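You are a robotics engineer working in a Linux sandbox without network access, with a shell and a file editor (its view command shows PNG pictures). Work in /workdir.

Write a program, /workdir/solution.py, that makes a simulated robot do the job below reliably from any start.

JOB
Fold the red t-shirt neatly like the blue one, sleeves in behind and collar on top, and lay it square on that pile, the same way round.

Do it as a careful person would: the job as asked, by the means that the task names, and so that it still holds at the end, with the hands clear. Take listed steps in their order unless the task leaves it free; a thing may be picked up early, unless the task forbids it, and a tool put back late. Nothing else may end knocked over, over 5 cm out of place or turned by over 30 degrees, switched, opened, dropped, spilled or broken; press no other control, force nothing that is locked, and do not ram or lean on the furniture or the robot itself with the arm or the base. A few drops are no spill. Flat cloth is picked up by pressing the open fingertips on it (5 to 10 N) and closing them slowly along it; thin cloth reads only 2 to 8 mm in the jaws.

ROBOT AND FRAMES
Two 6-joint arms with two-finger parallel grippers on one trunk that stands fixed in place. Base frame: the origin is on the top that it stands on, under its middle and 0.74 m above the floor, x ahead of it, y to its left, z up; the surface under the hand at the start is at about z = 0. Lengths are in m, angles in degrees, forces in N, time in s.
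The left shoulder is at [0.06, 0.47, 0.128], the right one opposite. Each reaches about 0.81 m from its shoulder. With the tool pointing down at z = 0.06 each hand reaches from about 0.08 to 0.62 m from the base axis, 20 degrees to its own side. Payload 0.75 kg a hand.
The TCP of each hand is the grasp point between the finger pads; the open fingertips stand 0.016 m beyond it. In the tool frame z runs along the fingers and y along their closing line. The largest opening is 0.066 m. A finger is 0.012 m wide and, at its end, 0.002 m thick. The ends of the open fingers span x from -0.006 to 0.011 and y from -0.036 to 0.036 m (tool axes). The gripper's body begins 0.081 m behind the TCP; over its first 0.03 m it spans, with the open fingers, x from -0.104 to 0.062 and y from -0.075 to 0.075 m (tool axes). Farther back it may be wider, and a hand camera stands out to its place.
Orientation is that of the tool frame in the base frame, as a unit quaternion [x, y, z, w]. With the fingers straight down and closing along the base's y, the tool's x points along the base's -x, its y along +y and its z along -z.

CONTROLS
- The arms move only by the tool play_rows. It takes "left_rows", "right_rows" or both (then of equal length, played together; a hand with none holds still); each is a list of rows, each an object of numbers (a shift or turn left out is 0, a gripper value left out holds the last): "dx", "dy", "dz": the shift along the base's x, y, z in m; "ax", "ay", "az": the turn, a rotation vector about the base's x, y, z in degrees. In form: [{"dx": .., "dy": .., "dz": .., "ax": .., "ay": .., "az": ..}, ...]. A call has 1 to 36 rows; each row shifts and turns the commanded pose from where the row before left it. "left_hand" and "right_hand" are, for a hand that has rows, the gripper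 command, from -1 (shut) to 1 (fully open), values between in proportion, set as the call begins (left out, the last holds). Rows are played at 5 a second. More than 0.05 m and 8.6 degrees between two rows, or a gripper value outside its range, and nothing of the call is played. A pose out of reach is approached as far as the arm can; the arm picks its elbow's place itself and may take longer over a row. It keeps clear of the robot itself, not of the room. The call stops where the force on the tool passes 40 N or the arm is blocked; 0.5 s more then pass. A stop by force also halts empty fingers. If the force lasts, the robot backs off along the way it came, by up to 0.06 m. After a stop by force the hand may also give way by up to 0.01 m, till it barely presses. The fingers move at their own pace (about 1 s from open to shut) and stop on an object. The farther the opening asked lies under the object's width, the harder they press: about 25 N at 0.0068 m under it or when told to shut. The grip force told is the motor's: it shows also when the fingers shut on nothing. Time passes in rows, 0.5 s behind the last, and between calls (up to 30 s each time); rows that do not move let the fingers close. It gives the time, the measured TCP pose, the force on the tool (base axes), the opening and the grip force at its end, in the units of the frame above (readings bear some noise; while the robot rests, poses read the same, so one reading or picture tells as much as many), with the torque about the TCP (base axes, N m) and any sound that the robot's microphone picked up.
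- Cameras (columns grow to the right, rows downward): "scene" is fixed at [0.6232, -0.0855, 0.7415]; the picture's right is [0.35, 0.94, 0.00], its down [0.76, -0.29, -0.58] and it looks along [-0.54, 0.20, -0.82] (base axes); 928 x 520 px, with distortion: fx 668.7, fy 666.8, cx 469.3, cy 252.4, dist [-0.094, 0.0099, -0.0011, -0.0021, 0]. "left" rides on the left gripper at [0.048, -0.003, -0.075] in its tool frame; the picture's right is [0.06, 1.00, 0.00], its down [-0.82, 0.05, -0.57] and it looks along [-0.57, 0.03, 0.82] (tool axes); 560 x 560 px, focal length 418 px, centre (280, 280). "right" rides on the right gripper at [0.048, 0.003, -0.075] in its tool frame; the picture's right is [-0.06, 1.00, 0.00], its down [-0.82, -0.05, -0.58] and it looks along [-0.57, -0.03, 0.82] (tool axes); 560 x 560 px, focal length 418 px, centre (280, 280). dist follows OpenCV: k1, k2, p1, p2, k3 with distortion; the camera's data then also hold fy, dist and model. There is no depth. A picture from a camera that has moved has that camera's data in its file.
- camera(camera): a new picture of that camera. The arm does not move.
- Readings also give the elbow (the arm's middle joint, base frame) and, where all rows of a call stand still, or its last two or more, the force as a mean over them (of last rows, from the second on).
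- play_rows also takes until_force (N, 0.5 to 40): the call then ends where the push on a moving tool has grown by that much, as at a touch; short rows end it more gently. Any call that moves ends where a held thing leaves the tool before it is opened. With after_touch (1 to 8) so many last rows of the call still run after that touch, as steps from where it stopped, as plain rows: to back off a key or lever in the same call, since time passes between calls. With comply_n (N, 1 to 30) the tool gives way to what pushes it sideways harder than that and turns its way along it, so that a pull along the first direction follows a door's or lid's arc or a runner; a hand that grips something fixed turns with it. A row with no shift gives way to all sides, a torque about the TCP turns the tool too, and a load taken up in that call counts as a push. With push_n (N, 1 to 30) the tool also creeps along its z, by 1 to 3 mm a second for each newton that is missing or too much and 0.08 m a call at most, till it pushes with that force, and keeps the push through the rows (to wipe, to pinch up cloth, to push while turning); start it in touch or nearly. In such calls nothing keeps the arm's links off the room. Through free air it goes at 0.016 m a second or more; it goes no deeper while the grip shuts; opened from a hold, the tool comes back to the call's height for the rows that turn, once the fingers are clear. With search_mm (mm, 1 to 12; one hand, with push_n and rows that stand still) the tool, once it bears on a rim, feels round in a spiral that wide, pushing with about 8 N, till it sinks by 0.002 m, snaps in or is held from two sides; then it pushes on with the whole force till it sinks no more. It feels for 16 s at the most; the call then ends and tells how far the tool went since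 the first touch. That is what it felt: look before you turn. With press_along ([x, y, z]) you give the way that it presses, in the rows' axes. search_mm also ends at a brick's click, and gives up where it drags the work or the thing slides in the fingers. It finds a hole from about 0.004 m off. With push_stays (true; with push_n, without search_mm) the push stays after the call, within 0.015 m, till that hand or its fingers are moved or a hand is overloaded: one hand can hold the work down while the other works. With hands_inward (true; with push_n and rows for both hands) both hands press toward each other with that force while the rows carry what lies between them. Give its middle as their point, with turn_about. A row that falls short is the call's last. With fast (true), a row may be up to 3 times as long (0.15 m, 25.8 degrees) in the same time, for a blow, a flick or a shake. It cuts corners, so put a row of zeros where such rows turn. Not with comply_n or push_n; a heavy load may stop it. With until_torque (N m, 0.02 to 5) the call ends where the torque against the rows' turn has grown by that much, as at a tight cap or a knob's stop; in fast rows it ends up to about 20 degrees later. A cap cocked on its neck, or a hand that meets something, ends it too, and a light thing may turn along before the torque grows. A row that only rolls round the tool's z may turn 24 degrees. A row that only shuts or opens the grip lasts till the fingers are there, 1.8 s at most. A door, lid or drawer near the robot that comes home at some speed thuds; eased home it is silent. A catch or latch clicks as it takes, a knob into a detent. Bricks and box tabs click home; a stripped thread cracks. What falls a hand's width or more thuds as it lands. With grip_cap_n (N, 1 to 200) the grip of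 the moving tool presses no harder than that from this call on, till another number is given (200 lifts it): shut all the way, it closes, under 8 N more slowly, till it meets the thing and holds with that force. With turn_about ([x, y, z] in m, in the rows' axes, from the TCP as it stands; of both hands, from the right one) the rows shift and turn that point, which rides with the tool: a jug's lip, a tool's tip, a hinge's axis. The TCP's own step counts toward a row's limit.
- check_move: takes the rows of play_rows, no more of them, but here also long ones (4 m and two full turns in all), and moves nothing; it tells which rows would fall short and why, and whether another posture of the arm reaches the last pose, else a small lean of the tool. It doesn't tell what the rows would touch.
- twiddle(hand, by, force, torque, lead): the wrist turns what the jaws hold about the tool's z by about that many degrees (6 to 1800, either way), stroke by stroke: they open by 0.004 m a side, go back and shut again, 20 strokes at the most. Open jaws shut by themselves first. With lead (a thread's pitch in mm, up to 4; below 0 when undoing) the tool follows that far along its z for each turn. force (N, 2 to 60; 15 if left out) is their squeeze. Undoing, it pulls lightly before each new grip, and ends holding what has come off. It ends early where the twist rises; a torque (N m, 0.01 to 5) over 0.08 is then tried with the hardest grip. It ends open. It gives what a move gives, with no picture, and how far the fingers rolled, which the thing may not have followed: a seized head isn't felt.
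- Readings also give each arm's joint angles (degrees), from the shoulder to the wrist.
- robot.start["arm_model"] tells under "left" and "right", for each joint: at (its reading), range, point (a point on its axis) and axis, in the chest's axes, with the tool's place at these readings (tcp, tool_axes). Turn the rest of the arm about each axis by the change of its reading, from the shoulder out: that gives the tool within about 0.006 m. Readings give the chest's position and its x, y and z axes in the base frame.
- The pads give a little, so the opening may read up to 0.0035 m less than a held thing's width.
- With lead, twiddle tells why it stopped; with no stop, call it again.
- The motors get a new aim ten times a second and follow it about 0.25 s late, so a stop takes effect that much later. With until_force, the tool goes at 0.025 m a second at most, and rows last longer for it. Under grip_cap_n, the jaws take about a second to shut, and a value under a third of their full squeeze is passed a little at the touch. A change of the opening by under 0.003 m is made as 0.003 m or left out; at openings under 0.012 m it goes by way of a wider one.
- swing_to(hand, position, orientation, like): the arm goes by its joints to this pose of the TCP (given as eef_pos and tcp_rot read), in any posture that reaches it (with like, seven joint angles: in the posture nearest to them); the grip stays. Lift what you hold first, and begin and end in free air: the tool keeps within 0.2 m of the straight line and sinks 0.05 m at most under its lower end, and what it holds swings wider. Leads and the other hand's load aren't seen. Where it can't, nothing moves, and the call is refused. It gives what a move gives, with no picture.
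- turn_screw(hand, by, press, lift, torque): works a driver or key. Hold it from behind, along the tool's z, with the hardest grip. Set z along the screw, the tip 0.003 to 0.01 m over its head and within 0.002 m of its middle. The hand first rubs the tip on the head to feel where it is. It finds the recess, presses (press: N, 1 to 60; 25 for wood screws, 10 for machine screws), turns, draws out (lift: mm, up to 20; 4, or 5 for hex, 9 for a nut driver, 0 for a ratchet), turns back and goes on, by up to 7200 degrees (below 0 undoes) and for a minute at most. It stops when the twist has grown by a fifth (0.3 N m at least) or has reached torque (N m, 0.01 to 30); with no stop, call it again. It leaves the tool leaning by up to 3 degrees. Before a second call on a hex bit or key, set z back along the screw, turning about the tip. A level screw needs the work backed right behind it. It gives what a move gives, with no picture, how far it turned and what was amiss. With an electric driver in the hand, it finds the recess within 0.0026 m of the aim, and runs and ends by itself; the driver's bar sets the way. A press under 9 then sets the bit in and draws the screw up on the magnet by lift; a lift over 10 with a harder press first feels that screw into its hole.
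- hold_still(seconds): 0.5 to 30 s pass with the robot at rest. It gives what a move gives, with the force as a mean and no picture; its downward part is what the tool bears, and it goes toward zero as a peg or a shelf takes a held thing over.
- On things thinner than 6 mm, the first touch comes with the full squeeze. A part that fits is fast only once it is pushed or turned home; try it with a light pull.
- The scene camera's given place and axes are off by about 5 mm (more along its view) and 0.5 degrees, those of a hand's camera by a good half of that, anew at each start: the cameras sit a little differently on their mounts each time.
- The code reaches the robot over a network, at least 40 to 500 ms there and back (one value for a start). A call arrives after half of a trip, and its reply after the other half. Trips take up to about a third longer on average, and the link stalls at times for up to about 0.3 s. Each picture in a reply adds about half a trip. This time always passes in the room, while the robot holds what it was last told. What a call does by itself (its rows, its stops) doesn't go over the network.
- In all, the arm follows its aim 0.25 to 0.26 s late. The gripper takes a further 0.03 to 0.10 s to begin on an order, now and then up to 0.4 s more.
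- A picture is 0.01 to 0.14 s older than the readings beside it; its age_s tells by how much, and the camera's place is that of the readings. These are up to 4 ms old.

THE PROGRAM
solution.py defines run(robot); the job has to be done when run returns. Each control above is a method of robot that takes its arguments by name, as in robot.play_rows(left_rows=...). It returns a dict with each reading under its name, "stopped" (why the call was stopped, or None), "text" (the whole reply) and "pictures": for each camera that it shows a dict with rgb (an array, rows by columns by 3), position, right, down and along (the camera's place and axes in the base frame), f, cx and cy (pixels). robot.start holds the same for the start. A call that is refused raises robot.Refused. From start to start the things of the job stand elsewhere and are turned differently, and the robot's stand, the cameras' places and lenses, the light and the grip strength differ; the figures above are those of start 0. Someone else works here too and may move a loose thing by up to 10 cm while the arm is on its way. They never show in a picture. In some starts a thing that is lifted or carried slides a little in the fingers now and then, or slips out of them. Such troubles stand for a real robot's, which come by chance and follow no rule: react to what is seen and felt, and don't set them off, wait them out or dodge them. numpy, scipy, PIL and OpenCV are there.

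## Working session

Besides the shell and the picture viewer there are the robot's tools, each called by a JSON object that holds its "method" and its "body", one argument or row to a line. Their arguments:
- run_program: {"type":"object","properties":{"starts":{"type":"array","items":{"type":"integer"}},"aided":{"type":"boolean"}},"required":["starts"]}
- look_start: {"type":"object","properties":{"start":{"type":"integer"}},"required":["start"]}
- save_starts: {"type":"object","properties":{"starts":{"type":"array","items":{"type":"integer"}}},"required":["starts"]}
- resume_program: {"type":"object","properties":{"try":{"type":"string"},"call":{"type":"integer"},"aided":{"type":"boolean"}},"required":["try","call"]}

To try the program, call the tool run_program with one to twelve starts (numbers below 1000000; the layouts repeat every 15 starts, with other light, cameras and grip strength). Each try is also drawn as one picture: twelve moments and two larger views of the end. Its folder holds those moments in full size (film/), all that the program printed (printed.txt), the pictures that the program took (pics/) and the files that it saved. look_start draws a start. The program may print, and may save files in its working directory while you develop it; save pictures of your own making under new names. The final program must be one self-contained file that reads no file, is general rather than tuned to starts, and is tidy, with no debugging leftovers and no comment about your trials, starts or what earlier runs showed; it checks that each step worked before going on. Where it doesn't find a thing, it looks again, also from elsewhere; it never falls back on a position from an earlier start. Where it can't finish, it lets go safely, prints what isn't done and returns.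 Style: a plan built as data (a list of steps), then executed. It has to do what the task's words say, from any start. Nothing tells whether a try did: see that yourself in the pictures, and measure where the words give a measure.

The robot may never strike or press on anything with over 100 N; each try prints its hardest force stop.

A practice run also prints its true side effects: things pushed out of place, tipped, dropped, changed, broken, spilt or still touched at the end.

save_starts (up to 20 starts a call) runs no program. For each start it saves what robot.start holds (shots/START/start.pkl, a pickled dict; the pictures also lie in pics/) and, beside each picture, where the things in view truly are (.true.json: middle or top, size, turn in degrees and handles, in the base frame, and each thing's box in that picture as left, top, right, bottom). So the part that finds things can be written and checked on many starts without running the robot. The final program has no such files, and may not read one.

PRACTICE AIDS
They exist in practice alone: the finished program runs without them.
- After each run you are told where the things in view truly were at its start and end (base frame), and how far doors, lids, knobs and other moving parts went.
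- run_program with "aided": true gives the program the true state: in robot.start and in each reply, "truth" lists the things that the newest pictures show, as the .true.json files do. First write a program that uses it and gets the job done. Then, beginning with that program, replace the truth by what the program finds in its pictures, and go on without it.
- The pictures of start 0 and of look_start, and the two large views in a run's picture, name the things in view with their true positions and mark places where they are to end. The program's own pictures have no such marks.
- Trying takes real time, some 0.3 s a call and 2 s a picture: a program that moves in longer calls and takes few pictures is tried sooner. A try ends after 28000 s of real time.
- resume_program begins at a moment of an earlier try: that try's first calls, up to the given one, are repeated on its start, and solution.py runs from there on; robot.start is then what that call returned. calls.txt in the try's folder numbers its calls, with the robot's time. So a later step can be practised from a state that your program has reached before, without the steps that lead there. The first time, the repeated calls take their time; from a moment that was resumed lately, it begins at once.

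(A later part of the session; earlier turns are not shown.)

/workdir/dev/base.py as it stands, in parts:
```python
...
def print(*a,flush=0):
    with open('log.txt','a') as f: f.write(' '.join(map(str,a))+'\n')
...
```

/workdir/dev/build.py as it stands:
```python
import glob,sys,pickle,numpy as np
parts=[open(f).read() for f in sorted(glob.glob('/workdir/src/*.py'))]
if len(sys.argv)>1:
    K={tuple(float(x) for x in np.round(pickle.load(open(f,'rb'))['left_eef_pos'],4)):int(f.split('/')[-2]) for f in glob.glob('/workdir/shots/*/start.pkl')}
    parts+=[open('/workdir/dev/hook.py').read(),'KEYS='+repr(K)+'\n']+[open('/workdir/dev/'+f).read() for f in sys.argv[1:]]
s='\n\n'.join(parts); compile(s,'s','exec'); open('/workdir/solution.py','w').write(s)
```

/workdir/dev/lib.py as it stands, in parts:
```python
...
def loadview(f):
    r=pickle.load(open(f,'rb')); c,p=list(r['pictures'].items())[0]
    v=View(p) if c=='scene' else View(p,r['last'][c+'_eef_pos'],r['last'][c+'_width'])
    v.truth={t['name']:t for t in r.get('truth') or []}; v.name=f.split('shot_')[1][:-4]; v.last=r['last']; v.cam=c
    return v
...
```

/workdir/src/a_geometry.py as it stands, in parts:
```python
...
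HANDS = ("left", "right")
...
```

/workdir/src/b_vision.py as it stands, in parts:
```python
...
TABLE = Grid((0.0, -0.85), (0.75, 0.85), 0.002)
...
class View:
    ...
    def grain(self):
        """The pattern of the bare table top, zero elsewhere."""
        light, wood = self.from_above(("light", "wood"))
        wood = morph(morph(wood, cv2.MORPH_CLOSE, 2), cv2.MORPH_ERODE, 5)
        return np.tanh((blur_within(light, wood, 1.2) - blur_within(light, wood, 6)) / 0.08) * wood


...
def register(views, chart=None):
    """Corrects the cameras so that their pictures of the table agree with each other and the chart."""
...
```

View /workdir/pics/m.png

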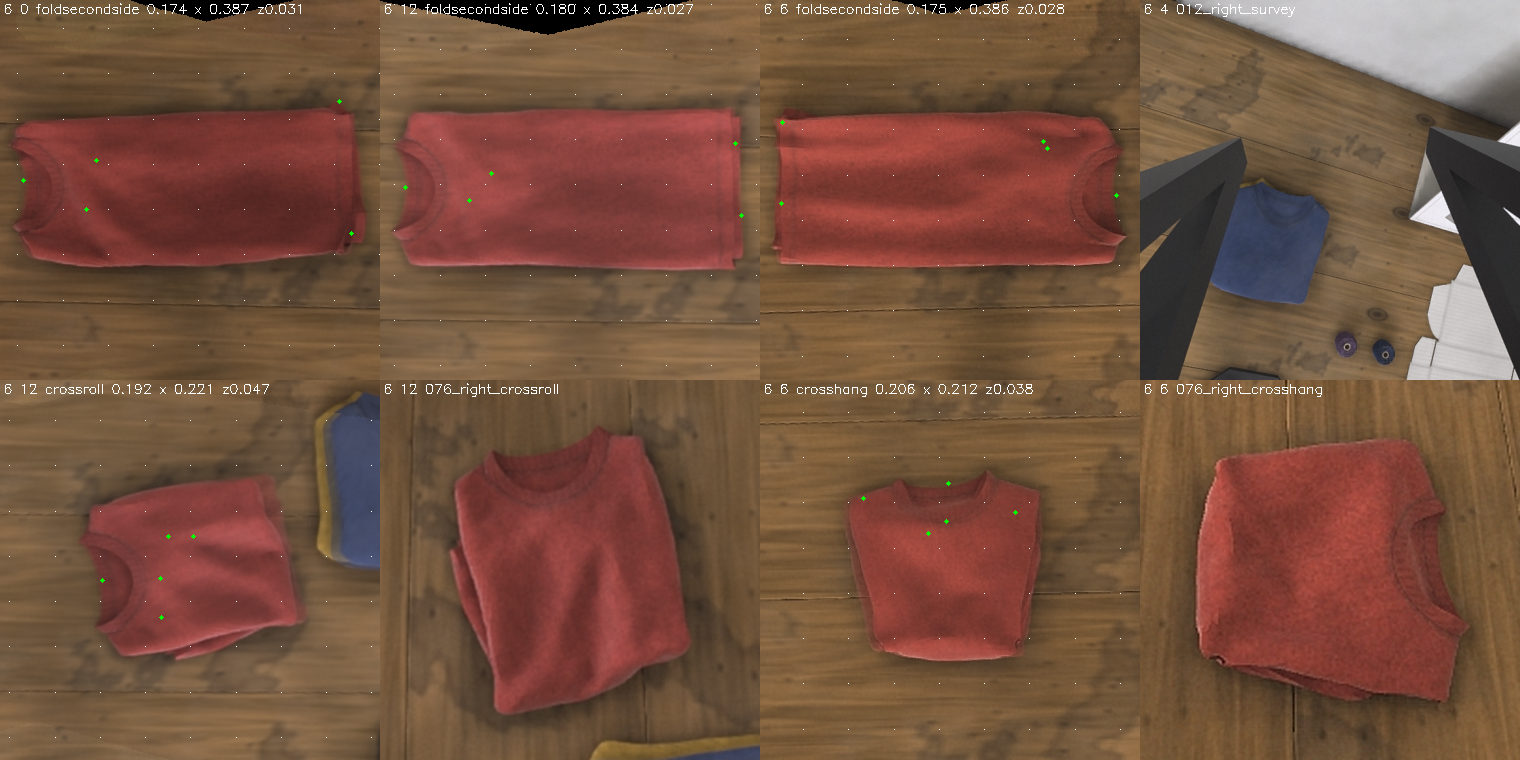

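```bash
cd /workdir/dev
cat > t5.py <<'E'
from lib import *
for s in (0,12,6,10,3,11):
    fs=sorted(glob.glob(f'/workdir/runs/006_start{s}/shot_*.pkl')); G=np.zeros(TABLE.shape,np.float32); C=G.copy()
    V=[loadview(f) for f in fs if 'fail' not in f]; groups=[]
    for v in V:
        n=int(v.name[:3])
        if groups and n==int(groups[-1][-1].name[:3])+1: groups[-1].append(v)
        else: groups.append([v])
    out={h:[] for h in HANDS}
    for g in groups:
        near='near' in g[0].name
        T=[register([v],G/np.maximum(C,1))[0] for v in g] if near else register(g,G/np.maximum(C,1) if C.any() else None)
        for v,t in zip(g,T):
            if not near and t>=20: x=v.grain()*(C<4); G+=x; C+=x!=0
            if near:
                R=Rotation.from_quat(v.last[v.cam+'_tcp_rot'])
                out[v.cam].append(f"{v.name[-9:]:>10} n{t:3d} {np.degrees(v.fix[:3]).round(1)} {(v.fix[3:]*1000).round().astype(int)}")
    for h in HANDS: print(s,h[0],' |'.join(out[h]))
E
python3 t5.py
```

```text
0 l  earspread n  0 [0. 0. 0.] [0 0 0] | arlayflat n 38 [-0.6 -1.4 -0.5] [-4 -4  2] | firstside n  0 [0. 0. 0.] [0 0 0] | econdside n 21 [-0.7 -1.2 -0.7] [-4 -4  2] | crossroll n  6 [-0.8  0.5  0.3] [-5 -1  1]
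0 r  earspread n  0 [0. 0. 0.] [0 0 0] | arlayflat n  0 [0. 0. 0.] [0 0 0] | firstside n  0 [0. 0. 0.] [0 0 0] | econdside n  0 [0. 0. 0.] [0 0 0] | crossroll n  0 [0. 0. 0.] [0 0 0]
12 l  earspread n  0 [0. 0. 0.] [0 0 0] | arlayflat n 31 [-0.5 -1.   1.1] [-4  1 -1] | firstside n  0 [0. 0. 0.] [0 0 0] | econdside n 12 [-0.6 -1.1  0.8] [-3  1  0] | crossroll n  8 [-1.  -0.2  1.4] [0 1 1]
12 r  earspread n  0 [0. 0. 0.] [0 0 0] | arlayflat n  0 [0. 0. 0.] [0 0 0] | firstside n  0 [0. 0. 0.] [0 0 0] | econdside n  0 [0. 0. 0.] [0 0 0] | crossroll n 17 [1.1 0.8 1. ] [-1  3  0]
6 l  earspread n 42 [-0.2  0.4 -1.2] [ 3  2 -2] | arlayflat n 29 [-1.1  0.7 -1.9] [ 2  2 -2] | firstside n  0 [0. 0. 0.] [0 0 0] | econdside n  0 [0. 0. 0.] [0 0 0] | crosshang n  0 [0. 0. 0.] [0 0 0]
6 r  earspread n  0 [0. 0. 0.] [0 0 0] | arlayflat n  0 [0. 0. 0.] [0 0 0] | firstside n  0 [0. 0. 0.] [0 0 0] | econdside n  0 [0. 0. 0.] [0 0 0] | crosshang n  0 [0. 0. 0.] [0 0 0]
10 l  earspread n  0 [0. 0. 0.] [0 0 0] | arlayflat n 16 [-2.1  2.9  2.6] [-2 -1  2]
10 r  earspread n  0 [0. 0. 0.] [0 0 0] | arlayflat n  0 [0. 0. 0.] [0 0 0]
3 l  earspread n 25 [ 0.8 -0.6 -2.4] [ 7  2 -3] | arlayflat n 45 [-0.2  0.2 -2.9] [ 7 -1 -3]
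3 r  earspread n  0 [0. 0. 0.] [0 0 0] | arlayflat n  0 [0. 0. 0.] [0 0 0]
11 l  earspread n  0 [0. 0. 0.] [0 0 0] | arlayflat n 20 [ 0.2 -2.   0. ] [1 1 1]
11 r  earspread n  0 [0. 0. 0.] [0 0 0] | arlayflat n  0 [0. 0. 0.] [0 0 0]
```

```bash
cd /workdir; ls; ls src dev runs; wc -l src/*
```

```text
dev
pics
runs
shots
solution.py
src
start0
dev:
base.py
base0.py
build.py
col.py
exp.py
fake.py
hook.py
lib.py
mont.py
raw.py
steps.py
t1.py
t2.py
t3.py
t4.py
t5.py
top.py
vis0.py

runs:
002_start0
003_start11
003_start14
003_start3
003_start4
004_start0
004_start10
004_start12
004_start13
004_start14
004_start4
004_start6
004_start8
005_start0
005_start10
005_start12
005_start13
005_start14
005_start4
005_start6
005_start8
006_start0
006_start10
006_start11
006_start12
006_start3
006_start4
006_start6
006_start9

src:
a_geometry.py
b_vision.py
c_shape.py
d_arms.py
e_job.py
  122 src/a_geometry.py
  171 src/b_vision.py
   67 src/c_shape.py
  116 src/d_arms.py
  221 src/e_job.py
  697 total
```

```bash
cd /workdir; cat src/a_geometry.py src/b_vision.py
```

```text
"""Spreads the red t-shirt, folds it like the blue one and lays it on that pile."""
import itertools

import cv2
import numpy as np
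from scipy.optimize import least_squares
from scipy.spatial import cKDTree
from scipy.spatial.transform import Rotation


class Trouble(Exception):
    """A step did not have the result that it should have."""


# ---------------------------------------------------------------- plane geometry

X, Y = np.eye(2)


def unit(v):
    return np.asarray(v, float) / (np.linalg.norm(v) + 1e-12)


def heading(v):
    return np.degrees(np.arctan2(v[1], v[0]))


def way(angle):
    return np.array([np.cos(np.radians(angle)), np.sin(np.radians(angle))])


def turned(v, angle):
    return np.asarray(v, float) @ np.array([way(angle), way(angle + 90)])


def wrap(angle, period=360):
    return (angle + period / 2) % period - period / 2


# ---------------------------------------------------------------- the arms
# A pose is [x, y, z, yaw, lean x, lean y]. At yaw 0 the jaws close along y;
# the lean, in degrees from straight down, is the way that the fingers point.

HANDS = ("left", "right")
SIDE = {"left": 1, "right": -1}
SHOULDER = {hand: np.array([0.06, 0.47 * SIDE[hand], 0.128]) for hand in HANDS}
UPPER_ARM, FOREARM, WRIST_TO_TCP, TCP_TO_TIP = 0.306, 0.3, 0.2, 0.016
WIDE_OPEN = 0.066
DOWN = Rotation.from_quat([0, 1, 0, 0])
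GRIPPER_BALLS = np.array([
    (0, 0, -0.02, 0.015), (0, 0, -0.055, 0.028), (0, 0.055, -0.09, 0.028), (0, -0.055, -0.09, 0.028),
    (0, 0, -0.1, 0.038), (-0.078, 0, -0.1, 0.034), (0.048, 0, -0.085, 0.018),
    (0, 0, -0.15, 0.038), (0, 0, -0.2, 0.042)])


def leaning(lean):
    return Rotation.from_rotvec([lean[1], -lean[0], 0], degrees=True)


def attitude(pose):
    return leaning(pose[4:]) * Rotation.from_euler("z", pose[3], degrees=True) * DOWN


def as_pose(hand, position, rotation):
    along = rotation.apply([0, 0, 1])
    lean = unit(along[:2]) * np.degrees(np.arccos(np.clip(-along[2], -1, 1)))
    yaw = heading((leaning(lean).inv() * rotation).apply([-1, 0, 0]))
    out = heading(position - WRIST_TO_TCP * along - SHOULDER[hand])
    return np.r_[position, out + wrap(yaw - out), lean]


def shifted(pose, across=(0, 0), up=0.0):
    return pose + np.r_[across, up, 0, 0, 0]


def posture(hand, pose):
    """Wrist and elbow as seen from the shoulder, and the wrist's pitch and roll."""
    rotation = attitude(pose)
    wrist = pose[:3] - rotation.apply([0, 0, WRIST_TO_TCP]) - SHOULDER[hand]
    out = heading(wrist)
    span = np.clip(np.linalg.norm(wrist), 0.05, UPPER_ARM + FOREARM - 1e-6)
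    slope = np.arctan2(np.hypot(*wrist[:2]), wrist[2])
    slope += np.arccos((FOREARM ** 2 + span ** 2 - UPPER_ARM ** 2) / (2 * FOREARM * span))
    forearm = Rotation.from_euler("ZY", [np.radians(out), slope])
    _, pitch, roll = (forearm.inv() * rotation).as_euler("ZYZ", degrees=True)
    roll = out - pose[3] + wrap(roll - out + pose[3])
    return wrist, wrist - forearm.apply([0, 0, FOREARM]), pitch, roll


def strain(hand, pose):
    """1 where the pose lies too far out for the arm, -1 where too near, else 0."""
    wrist, _, pitch, _ = posture(hand, pose)
    if np.linalg.norm(wrist) > 0.586 or pitch > 118:
        return 1
    return -1 if np.hypot(*wrist[:2]) < (0.23 if wrist[2] < 0.25 else 0.1) else 0


def within_reach(hand, pose):
    """The pose, leant and rolled as little as the arm needs to get there."""
    pose = np.array(pose, float)
    out = unit(pose[:2] - SHOULDER[hand][:2])
    for _ in range(90):
        need = strain(hand, pose)
        if not need:
            break
        pose[4:] += need * out
    roll = posture(hand, pose)[3]
    pose[3] += roll - np.clip(roll, -165, 165)
    return pose


def arm_balls(hand, pose):
    """Centres and radii of balls that cover the gripper and the forearm."""
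    wrist, elbow, _, _ = posture(hand, pose)
    forearm = SHOULDER[hand] + np.linspace(wrist, elbow, 7)[1:]
    centres = np.vstack([pose[:3] + attitude(pose).apply(GRIPPER_BALLS[:, :3]), forearm])
    return centres, np.r_[GRIPPER_BALLS[:, 3], [0.04] * len(forearm)]


def gap_between(poses):
    (a, ra), (b, rb) = (arm_balls(hand, poses[hand]) for hand in HANDS)
    return (np.linalg.norm(a[:, None] - b, axis=2) - ra[:, None] - rb).min()
# ---------------------------------------------------------------- pictures

class Grid:
    """A level raster in the base frame: rows run along x, columns along y."""

    def __init__(self, low, high, cell):
        self.low, self.cell = np.array(low, float), cell
        self.shape = tuple(np.round((np.array(high) - self.low) / cell).astype(int))
        self.xy = self.low + cell * np.moveaxis(np.indices(self.shape), 0, -1)

    def place(self, index):
        return self.low + self.cell * np.asarray(index)

    def sample(self, image, xy):
        index = np.round((np.asarray(xy) - self.low) / self.cell).astype(int)
        index = np.clip(index, 0, np.array(self.shape) - 1)
        return image[index[..., 0], index[..., 1]]


TABLE = Grid((0.0, -0.85), (0.75, 0.85), 0.002)


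def blur(image, sigma):
    return cv2.GaussianBlur(np.asarray(image, np.float32), (0, 0), sigma)


def morph(mask, operation, radius):
    disc = cv2.getStructuringElement(cv2.MORPH_ELLIPSE, (2 * radius + 1,) * 2)
    return cv2.morphologyEx(mask.astype(np.uint8), operation, disc) > 0


def blur_within(image, mask, sigma):
    return blur(image * mask, sigma) / (blur(mask, sigma) + 1e-6)


def finger_zone(shape, opening):
    """The part of a hand camera's picture in which its own fingers can show."""
    zone = np.zeros(shape, np.uint8)
    rim = np.array([(-600, 330), (160, 125), (195, 240), (85, 560), (-600, 560)], float)
    rim[:, 0] += (WIDE_OPEN - opening) / 2 * np.array([0, 4300, 4500, 11000, 0])
    for outline in (rim, rim * (-1, 1) + (560, 0)):
        cv2.fillPoly(zone, [np.round(outline * shape[0] / 560).astype(np.int32)], 1)
    return zone > 0


class View:
    """A picture, its colour classes and its camera, whose pose can be corrected."""

    def __init__(self, picture, tcp=None, opening=WIDE_OPEN):
        self.rgb = np.asarray(picture["rgb"], np.float32)
        self.position = np.array(picture["position"], float)
        self.axes = np.array([picture[key] for key in ("right", "down", "along")], float)
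        self.focal = np.array([picture["f"], picture.get("fy") or picture["f"]])
        self.centre = np.array([picture["cx"], picture["cy"]])
        self.lens = np.array([0] * 5 if picture.get("dist") is None else picture["dist"][:5], float)
        self.fix = np.zeros(6)
        fingers = np.zeros(self.rgb.shape[:2], bool)
        if tcp is None:
            self.pivot, self.doubt = self.position, np.repeat([np.radians(0.3), 0.004], 3)
        else:
            self.pivot, self.doubt = np.array(tcp, float), np.repeat([np.radians(3), 0.005], 3)
            fingers = finger_zone(fingers.shape, opening)
        self.light = np.log(self.rgb.mean(2) + 4)
        red, green, blue = np.moveaxis(np.log(blur(self.rgb, 1.2) + 4), 2, 0)
        warm, yellow = red - green, green - blue
        brown = ~fingers & (warm > 0.1) & (warm < 0.45) & (yellow > 0.2) & (yellow < 0.7)
        if brown.mean() > 0.02:  # the table top serves as the white balance
            warm, yellow = warm - np.median(warm[brown]) + 0.25, yellow - np.median(yellow[brown]) + 0.39
        red = (warm - yellow > 0.22) & (warm > 0.42) & (yellow < 0.32)
        wood = (abs(warm - 0.25) < 0.13) & (abs(yellow - 0.39) < 0.19)
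        blue = (yellow < 0) & (warm + yellow < -0.06)
        self.clear = ~morph(morph(fingers & ~(red | wood | blue), cv2.MORPH_OPEN, 6), cv2.MORPH_DILATE, 6)
        self.red, self.wood, self.blue = (mask & self.clear for mask in (red, wood, blue))

    def camera(self, fix=None):
        fix = self.fix if fix is None else fix
        turn = Rotation.from_rotvec(fix[:3])
        return self.pivot + turn.apply(self.position - self.pivot) + fix[3:], turn.apply(self.axes)

    def distort(self, p):
        k1, k2, p1, p2, k3 = self.lens
        x, y = p[..., 0], p[..., 1]
        r = np.minimum(x * x + y * y, 2)
        gain = 1 + r * (k1 + r * (k2 + r * k3))
        return np.stack([x * gain + 2 * p1 * x * y + p2 * (r + 2 * x * x),
                         y * gain + 2 * p2 * x * y + p1 * (r + 2 * y * y)], -1)

    def pixels(self, xy, z=0.0):
        position, axes = self.camera()
        seen = (np.asarray(xy) - position[:2]) @ axes[:, :2].T + (z - position[2]) * axes[:, 2]
        flat = np.clip(seen[..., :2] / np.maximum(seen[..., 2:], 1e-6), -3, 3)
        return self.centre + self.focal * (self.distort(flat) if self.lens.any() else flat)

    def ground(self, pixels, z=0.0, fix=None):
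        position, axes = self.camera(fix)
        flat = bent = (np.asarray(pixels, float) - self.centre) / self.focal
        for _ in range(5 if self.lens.any() else 0):
            flat = flat + bent - self.distort(flat)
        rays = flat @ axes[:2] + axes[2]
        return position[:2] + rays[..., :2] * (z - position[2]) / np.minimum(rays[..., 2:], -1e-3)

    def from_above(self, layers, grid=TABLE, z=0.0):
        """The named layers as seen on the level plane at height z."""
        where = self.pixels(grid.xy, z).astype(np.float32)
        images = []
        for layer in (getattr(self, name) for name in layers):
            image = cv2.remap(layer.astype(np.float32), where, None, cv2.INTER_LINEAR)
            images.append(image > 0.5 if layer.dtype == bool else image)
        return images

    def grain(self):
        """The pattern of the bare table top, zero elsewhere."""
        light, wood = self.from_above(("light", "wood"))
        wood = morph(morph(wood, cv2.MORPH_CLOSE, 2), cv2.MORPH_ERODE, 5)
        return np.tanh((blur_within(light, wood, 1.2) - blur_within(light, wood, 6)) / 0.08) * wood


def matches(a, b, search, size):
    """Places that show the same patch of table in two grain pictures."""
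    a, b = (np.pad(image, search) for image in (a, b))
    found = []
    for i, j in itertools.product(*(range(search, n - search - size, size // 2) for n in a.shape)):
        patch = a[i:i + size, j:j + size]
        window = b[i - search:i + size + search, j - search:j + size + search]
        if min(np.count_nonzero(patch), np.count_nonzero(window)) < 0.6 * size ** 2:
            continue
        energy = cv2.matchTemplate(window ** 2, (patch != 0).astype(np.float32), cv2.TM_CCORR)
        own = (patch ** 2).sum()
        score = cv2.matchTemplate(window, patch, cv2.TM_CCORR) / np.sqrt(own * np.maximum(energy, own / 4))
        _, best, _, (c, r) = cv2.minMaxLoc(score)
        if best < 0.5 or not (0 < r < 2 * search and 0 < c < 2 * search):
            continue
        before, after = np.array([score[r - 1, c], score[r, c - 1]]), np.array([score[r + 1, c], score[r, c + 1]])
        sharpness = 2 * best - before - after
        if sharpness.min() > 0.015:
            here = np.array([i, j]) - search + (size - 1) / 2
            found.append((here, here + (r, c) - search + (after - before) / (2 * sharpness)))
    if len(found) < 6:
        return None
    here, there = (TABLE.place(side) for side in zip(*found))
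    _, agree = cv2.estimateAffine2D(here, there, ransacReprojThreshold=0.003 + search * 0.0001)
    agree = agree.ravel() > 0
    return (here[agree], there[agree]) if agree.sum() >= 6 else None


def register(views, chart=None):
    """Corrects the cameras so that their pictures of the table agree with each other and the chart."""
    doubt = np.array([view.doubt for view in views])
    ties = []

    def misfit(x):
        fixes = x.reshape(-1, 6) * doubt
        parts = [x]
        for i, here, j, there in ties:
            gap = views[i].ground(here, fix=fixes[i])
            gap -= views[j].ground(there, fix=fixes[j]) if j < len(views) else there
            parts.append(np.arcsinh(gap.ravel() / 0.001) / 2)
        return np.concatenate(parts)

    for search, size in ((55, 56), (16, 48), (6, 40)):
        grains = [view.grain() for view in views] + ([] if chart is None else [chart])
        ties.clear()
        for i, j in itertools.combinations(range(len(grains)), 2):
            pairs = matches(grains[i], grains[j], search, size)
            if pairs:
                ties.append((i, views[i].pixels(pairs[0]), j, views[j].pixels(pairs[1]) if j < len(views) else pairs[1]))
        if ties:
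            first = (np.array([view.fix for view in views]) / doubt).ravel()
            for view, fix in zip(views, least_squares(misfit, first, method="lm").x.reshape(-1, 6) * doubt):
                view.fix = fix
    return [sum(len(tie[1]) for tie in ties if k in (tie[0], tie[2])) for k in range(len(views))]
```

```bash
cd /workdir; cat src/c_shape.py src/d_arms.py
```

```text
class Shape:
    """The largest patch of one colour that all the views show on a level plane."""

    def __init__(self, views, colour, z):
        self.views, self.colour, self.z = views, colour, z
        coloured, clear = np.swapaxes([view.from_above((colour, "clear"), z=z) for view in views], 0, 1)
        mask = morph(morph(clear.any(0) & (coloured | ~clear).all(0), cv2.MORPH_CLOSE, 1), cv2.MORPH_OPEN, 1)
        rims = cv2.findContours(mask.astype(np.uint8), cv2.RETR_EXTERNAL, cv2.CHAIN_APPROX_NONE)[0]
        rim = max(rims, key=cv2.contourArea, default=np.zeros((1, 1, 2), np.int32))
        self.mask = cv2.drawContours(np.zeros(TABLE.shape, np.uint8), [rim], 0, 1, cv2.FILLED) > 0
        self.outline = TABLE.place(rim[:, 0, ::-1])
        self.area = self.mask.sum() * TABLE.cell ** 2
        self.middle = TABLE.xy[self.mask].mean(0)
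        self.found = self.area > 0.008
        self.whole = self.found and clear.any(0)[morph(self.mask, cv2.MORPH_DILATE, 2)].all()

    def farthest(self, direction):
        return self.outline[np.argmax(self.outline @ direction)]

    def rim_from(self, start, direction):
        """Where a ray from inside last leaves the shape."""
        ray = start + np.arange(0, 0.5, 0.001)[:, None] * direction
        return ray[max(np.flatnonzero(TABLE.sample(self.mask, ray)), default=0)]

    def edge(self, start, outward, half_length):
        """A straight stretch of the outline: its middle, outward normal and unevenness."""
        across = turned(outward, 90)
        stations = np.linspace(-half_length, half_length, 25)
        depth = np.array([(self.rim_from(start + across * s, outward) - start) @ outward for s in stations])
        slope = np.median((depth[12:] - depth[:13]) / half_length)
        level = depth - slope * stations
        return start + outward * np.median(level), unit(outward - slope * across), np.ptp(level)

    def inside_tip(self, tip, depth):
        """The point that lies so far inside a tip of the outline."""
        cells = TABLE.xy[self.mask]
        return tip + depth * unit(cells[np.linalg.norm(cells - tip, axis=1) < 0.035].mean(0) - tip)

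    def box(self, near):
        """The tightest rectangle: its middle, its axis nearest to a direction, its length and width."""
        angles = heading(near) + np.arange(-45, 45, 0.5)
        along = way(min(angles, key=lambda angle: np.ptp(turned(self.outline, -angle), axis=0).prod()))
        local = turned(self.outline, -heading(along))
        return turned((local.min(0) + local.max(0)) / 2, heading(along)), along, *(np.ptp(local, axis=0) + TABLE.cell)

    def collar(self, up, spine):
        """The lowest point of a front neckline's seam on the line up from spine, and how clearly the seam shows."""
        grid = Grid(self.outline.min(0) - 0.01, self.outline.max(0) + 0.01, 0.001)
        allowed = TABLE.sample(self.mask, grid.xy + up * 0.027) & ~TABLE.sample(self.mask, grid.xy + up * 0.07)
        allowed &= abs((grid.xy - spine) @ turned(up, 90)) < 0.04
        best = (self.middle, 0.0)
        for view in self.views:
            light, cloth = view.from_above(("light", self.colour), grid, self.z)
            cloth = morph(morph(cloth, cv2.MORPH_CLOSE, 3) & TABLE.sample(self.mask, grid.xy), cv2.MORPH_ERODE, 4)
            if not cloth.any():
                continue
            dark = blur_within(light, cloth, 3) - blur_within(light, cloth, 1.2)
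            dark = np.tanh(dark / (3 * np.median(abs(dark[cloth])) + 1e-6)).astype(np.float32) * cloth
            for radius, swing in itertools.product((0.046, 0.052, 0.058, 0.064), (-10, 0, 10)):
                arc = (turned(up, swing) - way(heading(up) + swing + np.linspace(-60, 60, 200)).T) * radius
                kernel = np.zeros((141, 141), np.float32)
                np.add.at(kernel, tuple(np.round(70 + arc / grid.cell).astype(int).T), 1 / len(arc))
                score = cv2.filter2D(dark, -1, kernel, borderType=cv2.BORDER_CONSTANT) * allowed
                if score.max() > best[1]:
                    apex = grid.place(np.unravel_index(score.argmax(), score.shape))
                    best = (apex + (turned(up, swing) - up) * radius, score.max())
        return best
# ---------------------------------------------------------------- moving

def pinch_pose(hand, spot, yaw, slant=0.0):
    """The reachable pose, jaws level, that has the fingertips on a spot of the table."""
    options = itertools.product(range(-60, 61, 5), range(-45, 46, 3))
    for twist, lean in sorted(options, key=lambda option: 3 * abs(option[0]) + abs(option[1] - slant)):
        ahead = way(yaw + twist)
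        tip = TCP_TO_TIP * np.sin(np.radians(lean)) - 0.002
        pose = np.r_[spot - ahead * tip, TCP_TO_TIP, yaw + twist, ahead * lean]
        if not strain(hand, pose) and not strain(hand, shifted(pose, up=0.05)):
            return pose
    raise Trouble("the cloth is out of reach")


def yaws_for(hand, spot, closing):
    """The yaws, within the wrist's roll, at which the jaws close along that heading."""
    out = heading(spot - SHOULDER[hand][:2])
    nearest = wrap(closing + 90 - out, 180)
    return [out + roll for roll in (nearest, nearest - 180, nearest + 180) if abs(roll) < 160]


def view_pose(hand, target, both):
    """A high pose whose camera sees the target between the open fingers."""
    out = unit(target - SHOULDER[hand][:2])
    place = np.r_[SHOULDER[hand][:2] + 0.4 * out, 0.48 if both else 0.44]
    if both:
        place[1] = SIDE[hand] * max(SIDE[hand] * place[1], 0.07)
    sight = unit(np.r_[target, -0.09] - place)
    below = np.r_[SIDE[hand] * Y if both else -out, 0]
    below = unit(below - sight * (below @ sight))
    return as_pose(hand, place, Rotation.align_vectors([sight, below], [[-0.74, 0, 0.672], [-0.672, 0, -0.74]])[0])


def kept_apart(poses, gap=0.02):
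    """The poses, within reach and with the wrists leant away from each other as needed."""
    poses = {hand: within_reach(hand, pose) for hand, pose in poses.items()}
    for _ in range(25):
        if len(poses) < 2 or gap_between(poses) > gap:
            break
        across = unit(poses["left"][:2] - poses["right"][:2])
        poses = {hand: within_reach(hand, poses[hand] - np.r_[0, 0, 0, 0, 2 * SIDE[hand] * across]) for hand in HANDS}
    return poses


def subdivided(route, step, turn):
    """The route with enough poses between for the given shift and turn a row."""
    fine = route[:1]
    for start, end in zip(route, route[1:]):
        change = {hand: end[hand] - start[hand] for hand in start}
        count = int(np.ceil(max(max(np.linalg.norm(c[:3]) / step, (abs(c[3]) + np.linalg.norm(c[4:])) / turn, 1)
                                for c in change.values())))
        fine += [{hand: start[hand] + change[hand] * (k + 1) / count for hand in start} for k in range(count)]
    return fine


class Arms:
    """Plays routes, which are lists of {hand: pose}."""

    def __init__(self, robot):
        self.robot, self.reading = robot, robot.start

    def pose(self, hand):
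        return as_pose(hand, np.array(self.reading[hand + "_eef_pos"]), Rotation.from_quat(self.reading[hand + "_tcp_rot"]))

    def moved(self, hands, across=(0, 0), up=0.0):
        return {hand: shifted(self.pose(hand), across, up) for hand in hands}

    def raised(self, hands, z):
        return {hand: shifted(self.pose(hand), up=max(0, z - self.pose(hand)[2])) for hand in hands}

    def holds(self, hand):
        return 0.001 < self.reading[hand + "_width"] < 0.018

    def view(self, camera, picture=None):
        picture = picture or self.robot.camera(camera=camera)["pictures"][camera]
        if camera not in HANDS:
            return View(picture)
        return View(picture, self.reading[camera + "_eef_pos"], self.reading[camera + "_width"])

    def play(self, route, step=0.045, turn=8, opening=None, pause=0, **options):
        hands = list(route[0])
        route = [{hand: self.pose(hand) for hand in hands}] + [kept_apart(poses, 0.01) for poses in route]
        route = route[:1] + [kept_apart(poses, 0.01) for poses in subdivided(route, step, turn)[1:]]
        limit = 3 if options.get("fast") else 1
        route = subdivided(route, 0.049 * limit, 8.5 * limit) + route[-1:] * pause
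        for first in range(0, len(route) - 1, 36):
            part, call = route[first:first + 37], dict(options)
            for hand in hands:
                call[hand + "_rows"] = [self.row(a[hand], b[hand]) for a, b in zip(part, part[1:])]
                if opening is not None:
                    call[hand + "_hand"] = 2 * opening / WIDE_OPEN - 1
            self.reading = self.robot.play_rows(**call)
            if self.reading["stopped"]:
                raise Trouble(self.reading["stopped"])
            if any(np.linalg.norm(self.pose(hand)[:3] - part[-1][hand][:3]) > 0.06 for hand in hands):
                raise Trouble("a hand did not get where it was sent")

    @staticmethod
    def row(start, end):
        turn = (attitude(end) * attitude(start).inv()).as_rotvec(degrees=True)
        return dict(zip(("dx", "dy", "dz", "ax", "ay", "az"), np.r_[end[:3] - start[:3], turn].tolist()))

    def hover(self, grasps, opening):
        above = [{hand: shifted(pose, up=z) for hand, pose in grasps.items()} for z in (0.16, 0.06)]
        self.play([self.raised(grasps, 0.15), kept_apart(above[0])], step=0.06, turn=14, opening=opening, fast=True)
        self.play(above[1:], step=0.035)

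    def pinch(self, grasps, push=6):
        self.play([{hand: shifted(pose, up=0.008) for hand, pose in grasps.items()}], step=0.02)
        self.play([self.moved(grasps)], pause=2, push_n=push, press_along=[0, 0, -1])
        self.play([self.moved(grasps)], opening=0)

    def let_go(self, hands, ahead, opening=0.02):
        """Opens a little and wipes the pinched ridge flat on the way out."""
        self.play([self.moved(hands)], opening=opening)
        self.play([self.moved(hands, ahead * 0.03, 0.012), self.moved(hands, ahead * 0.05, 0.08)])
```

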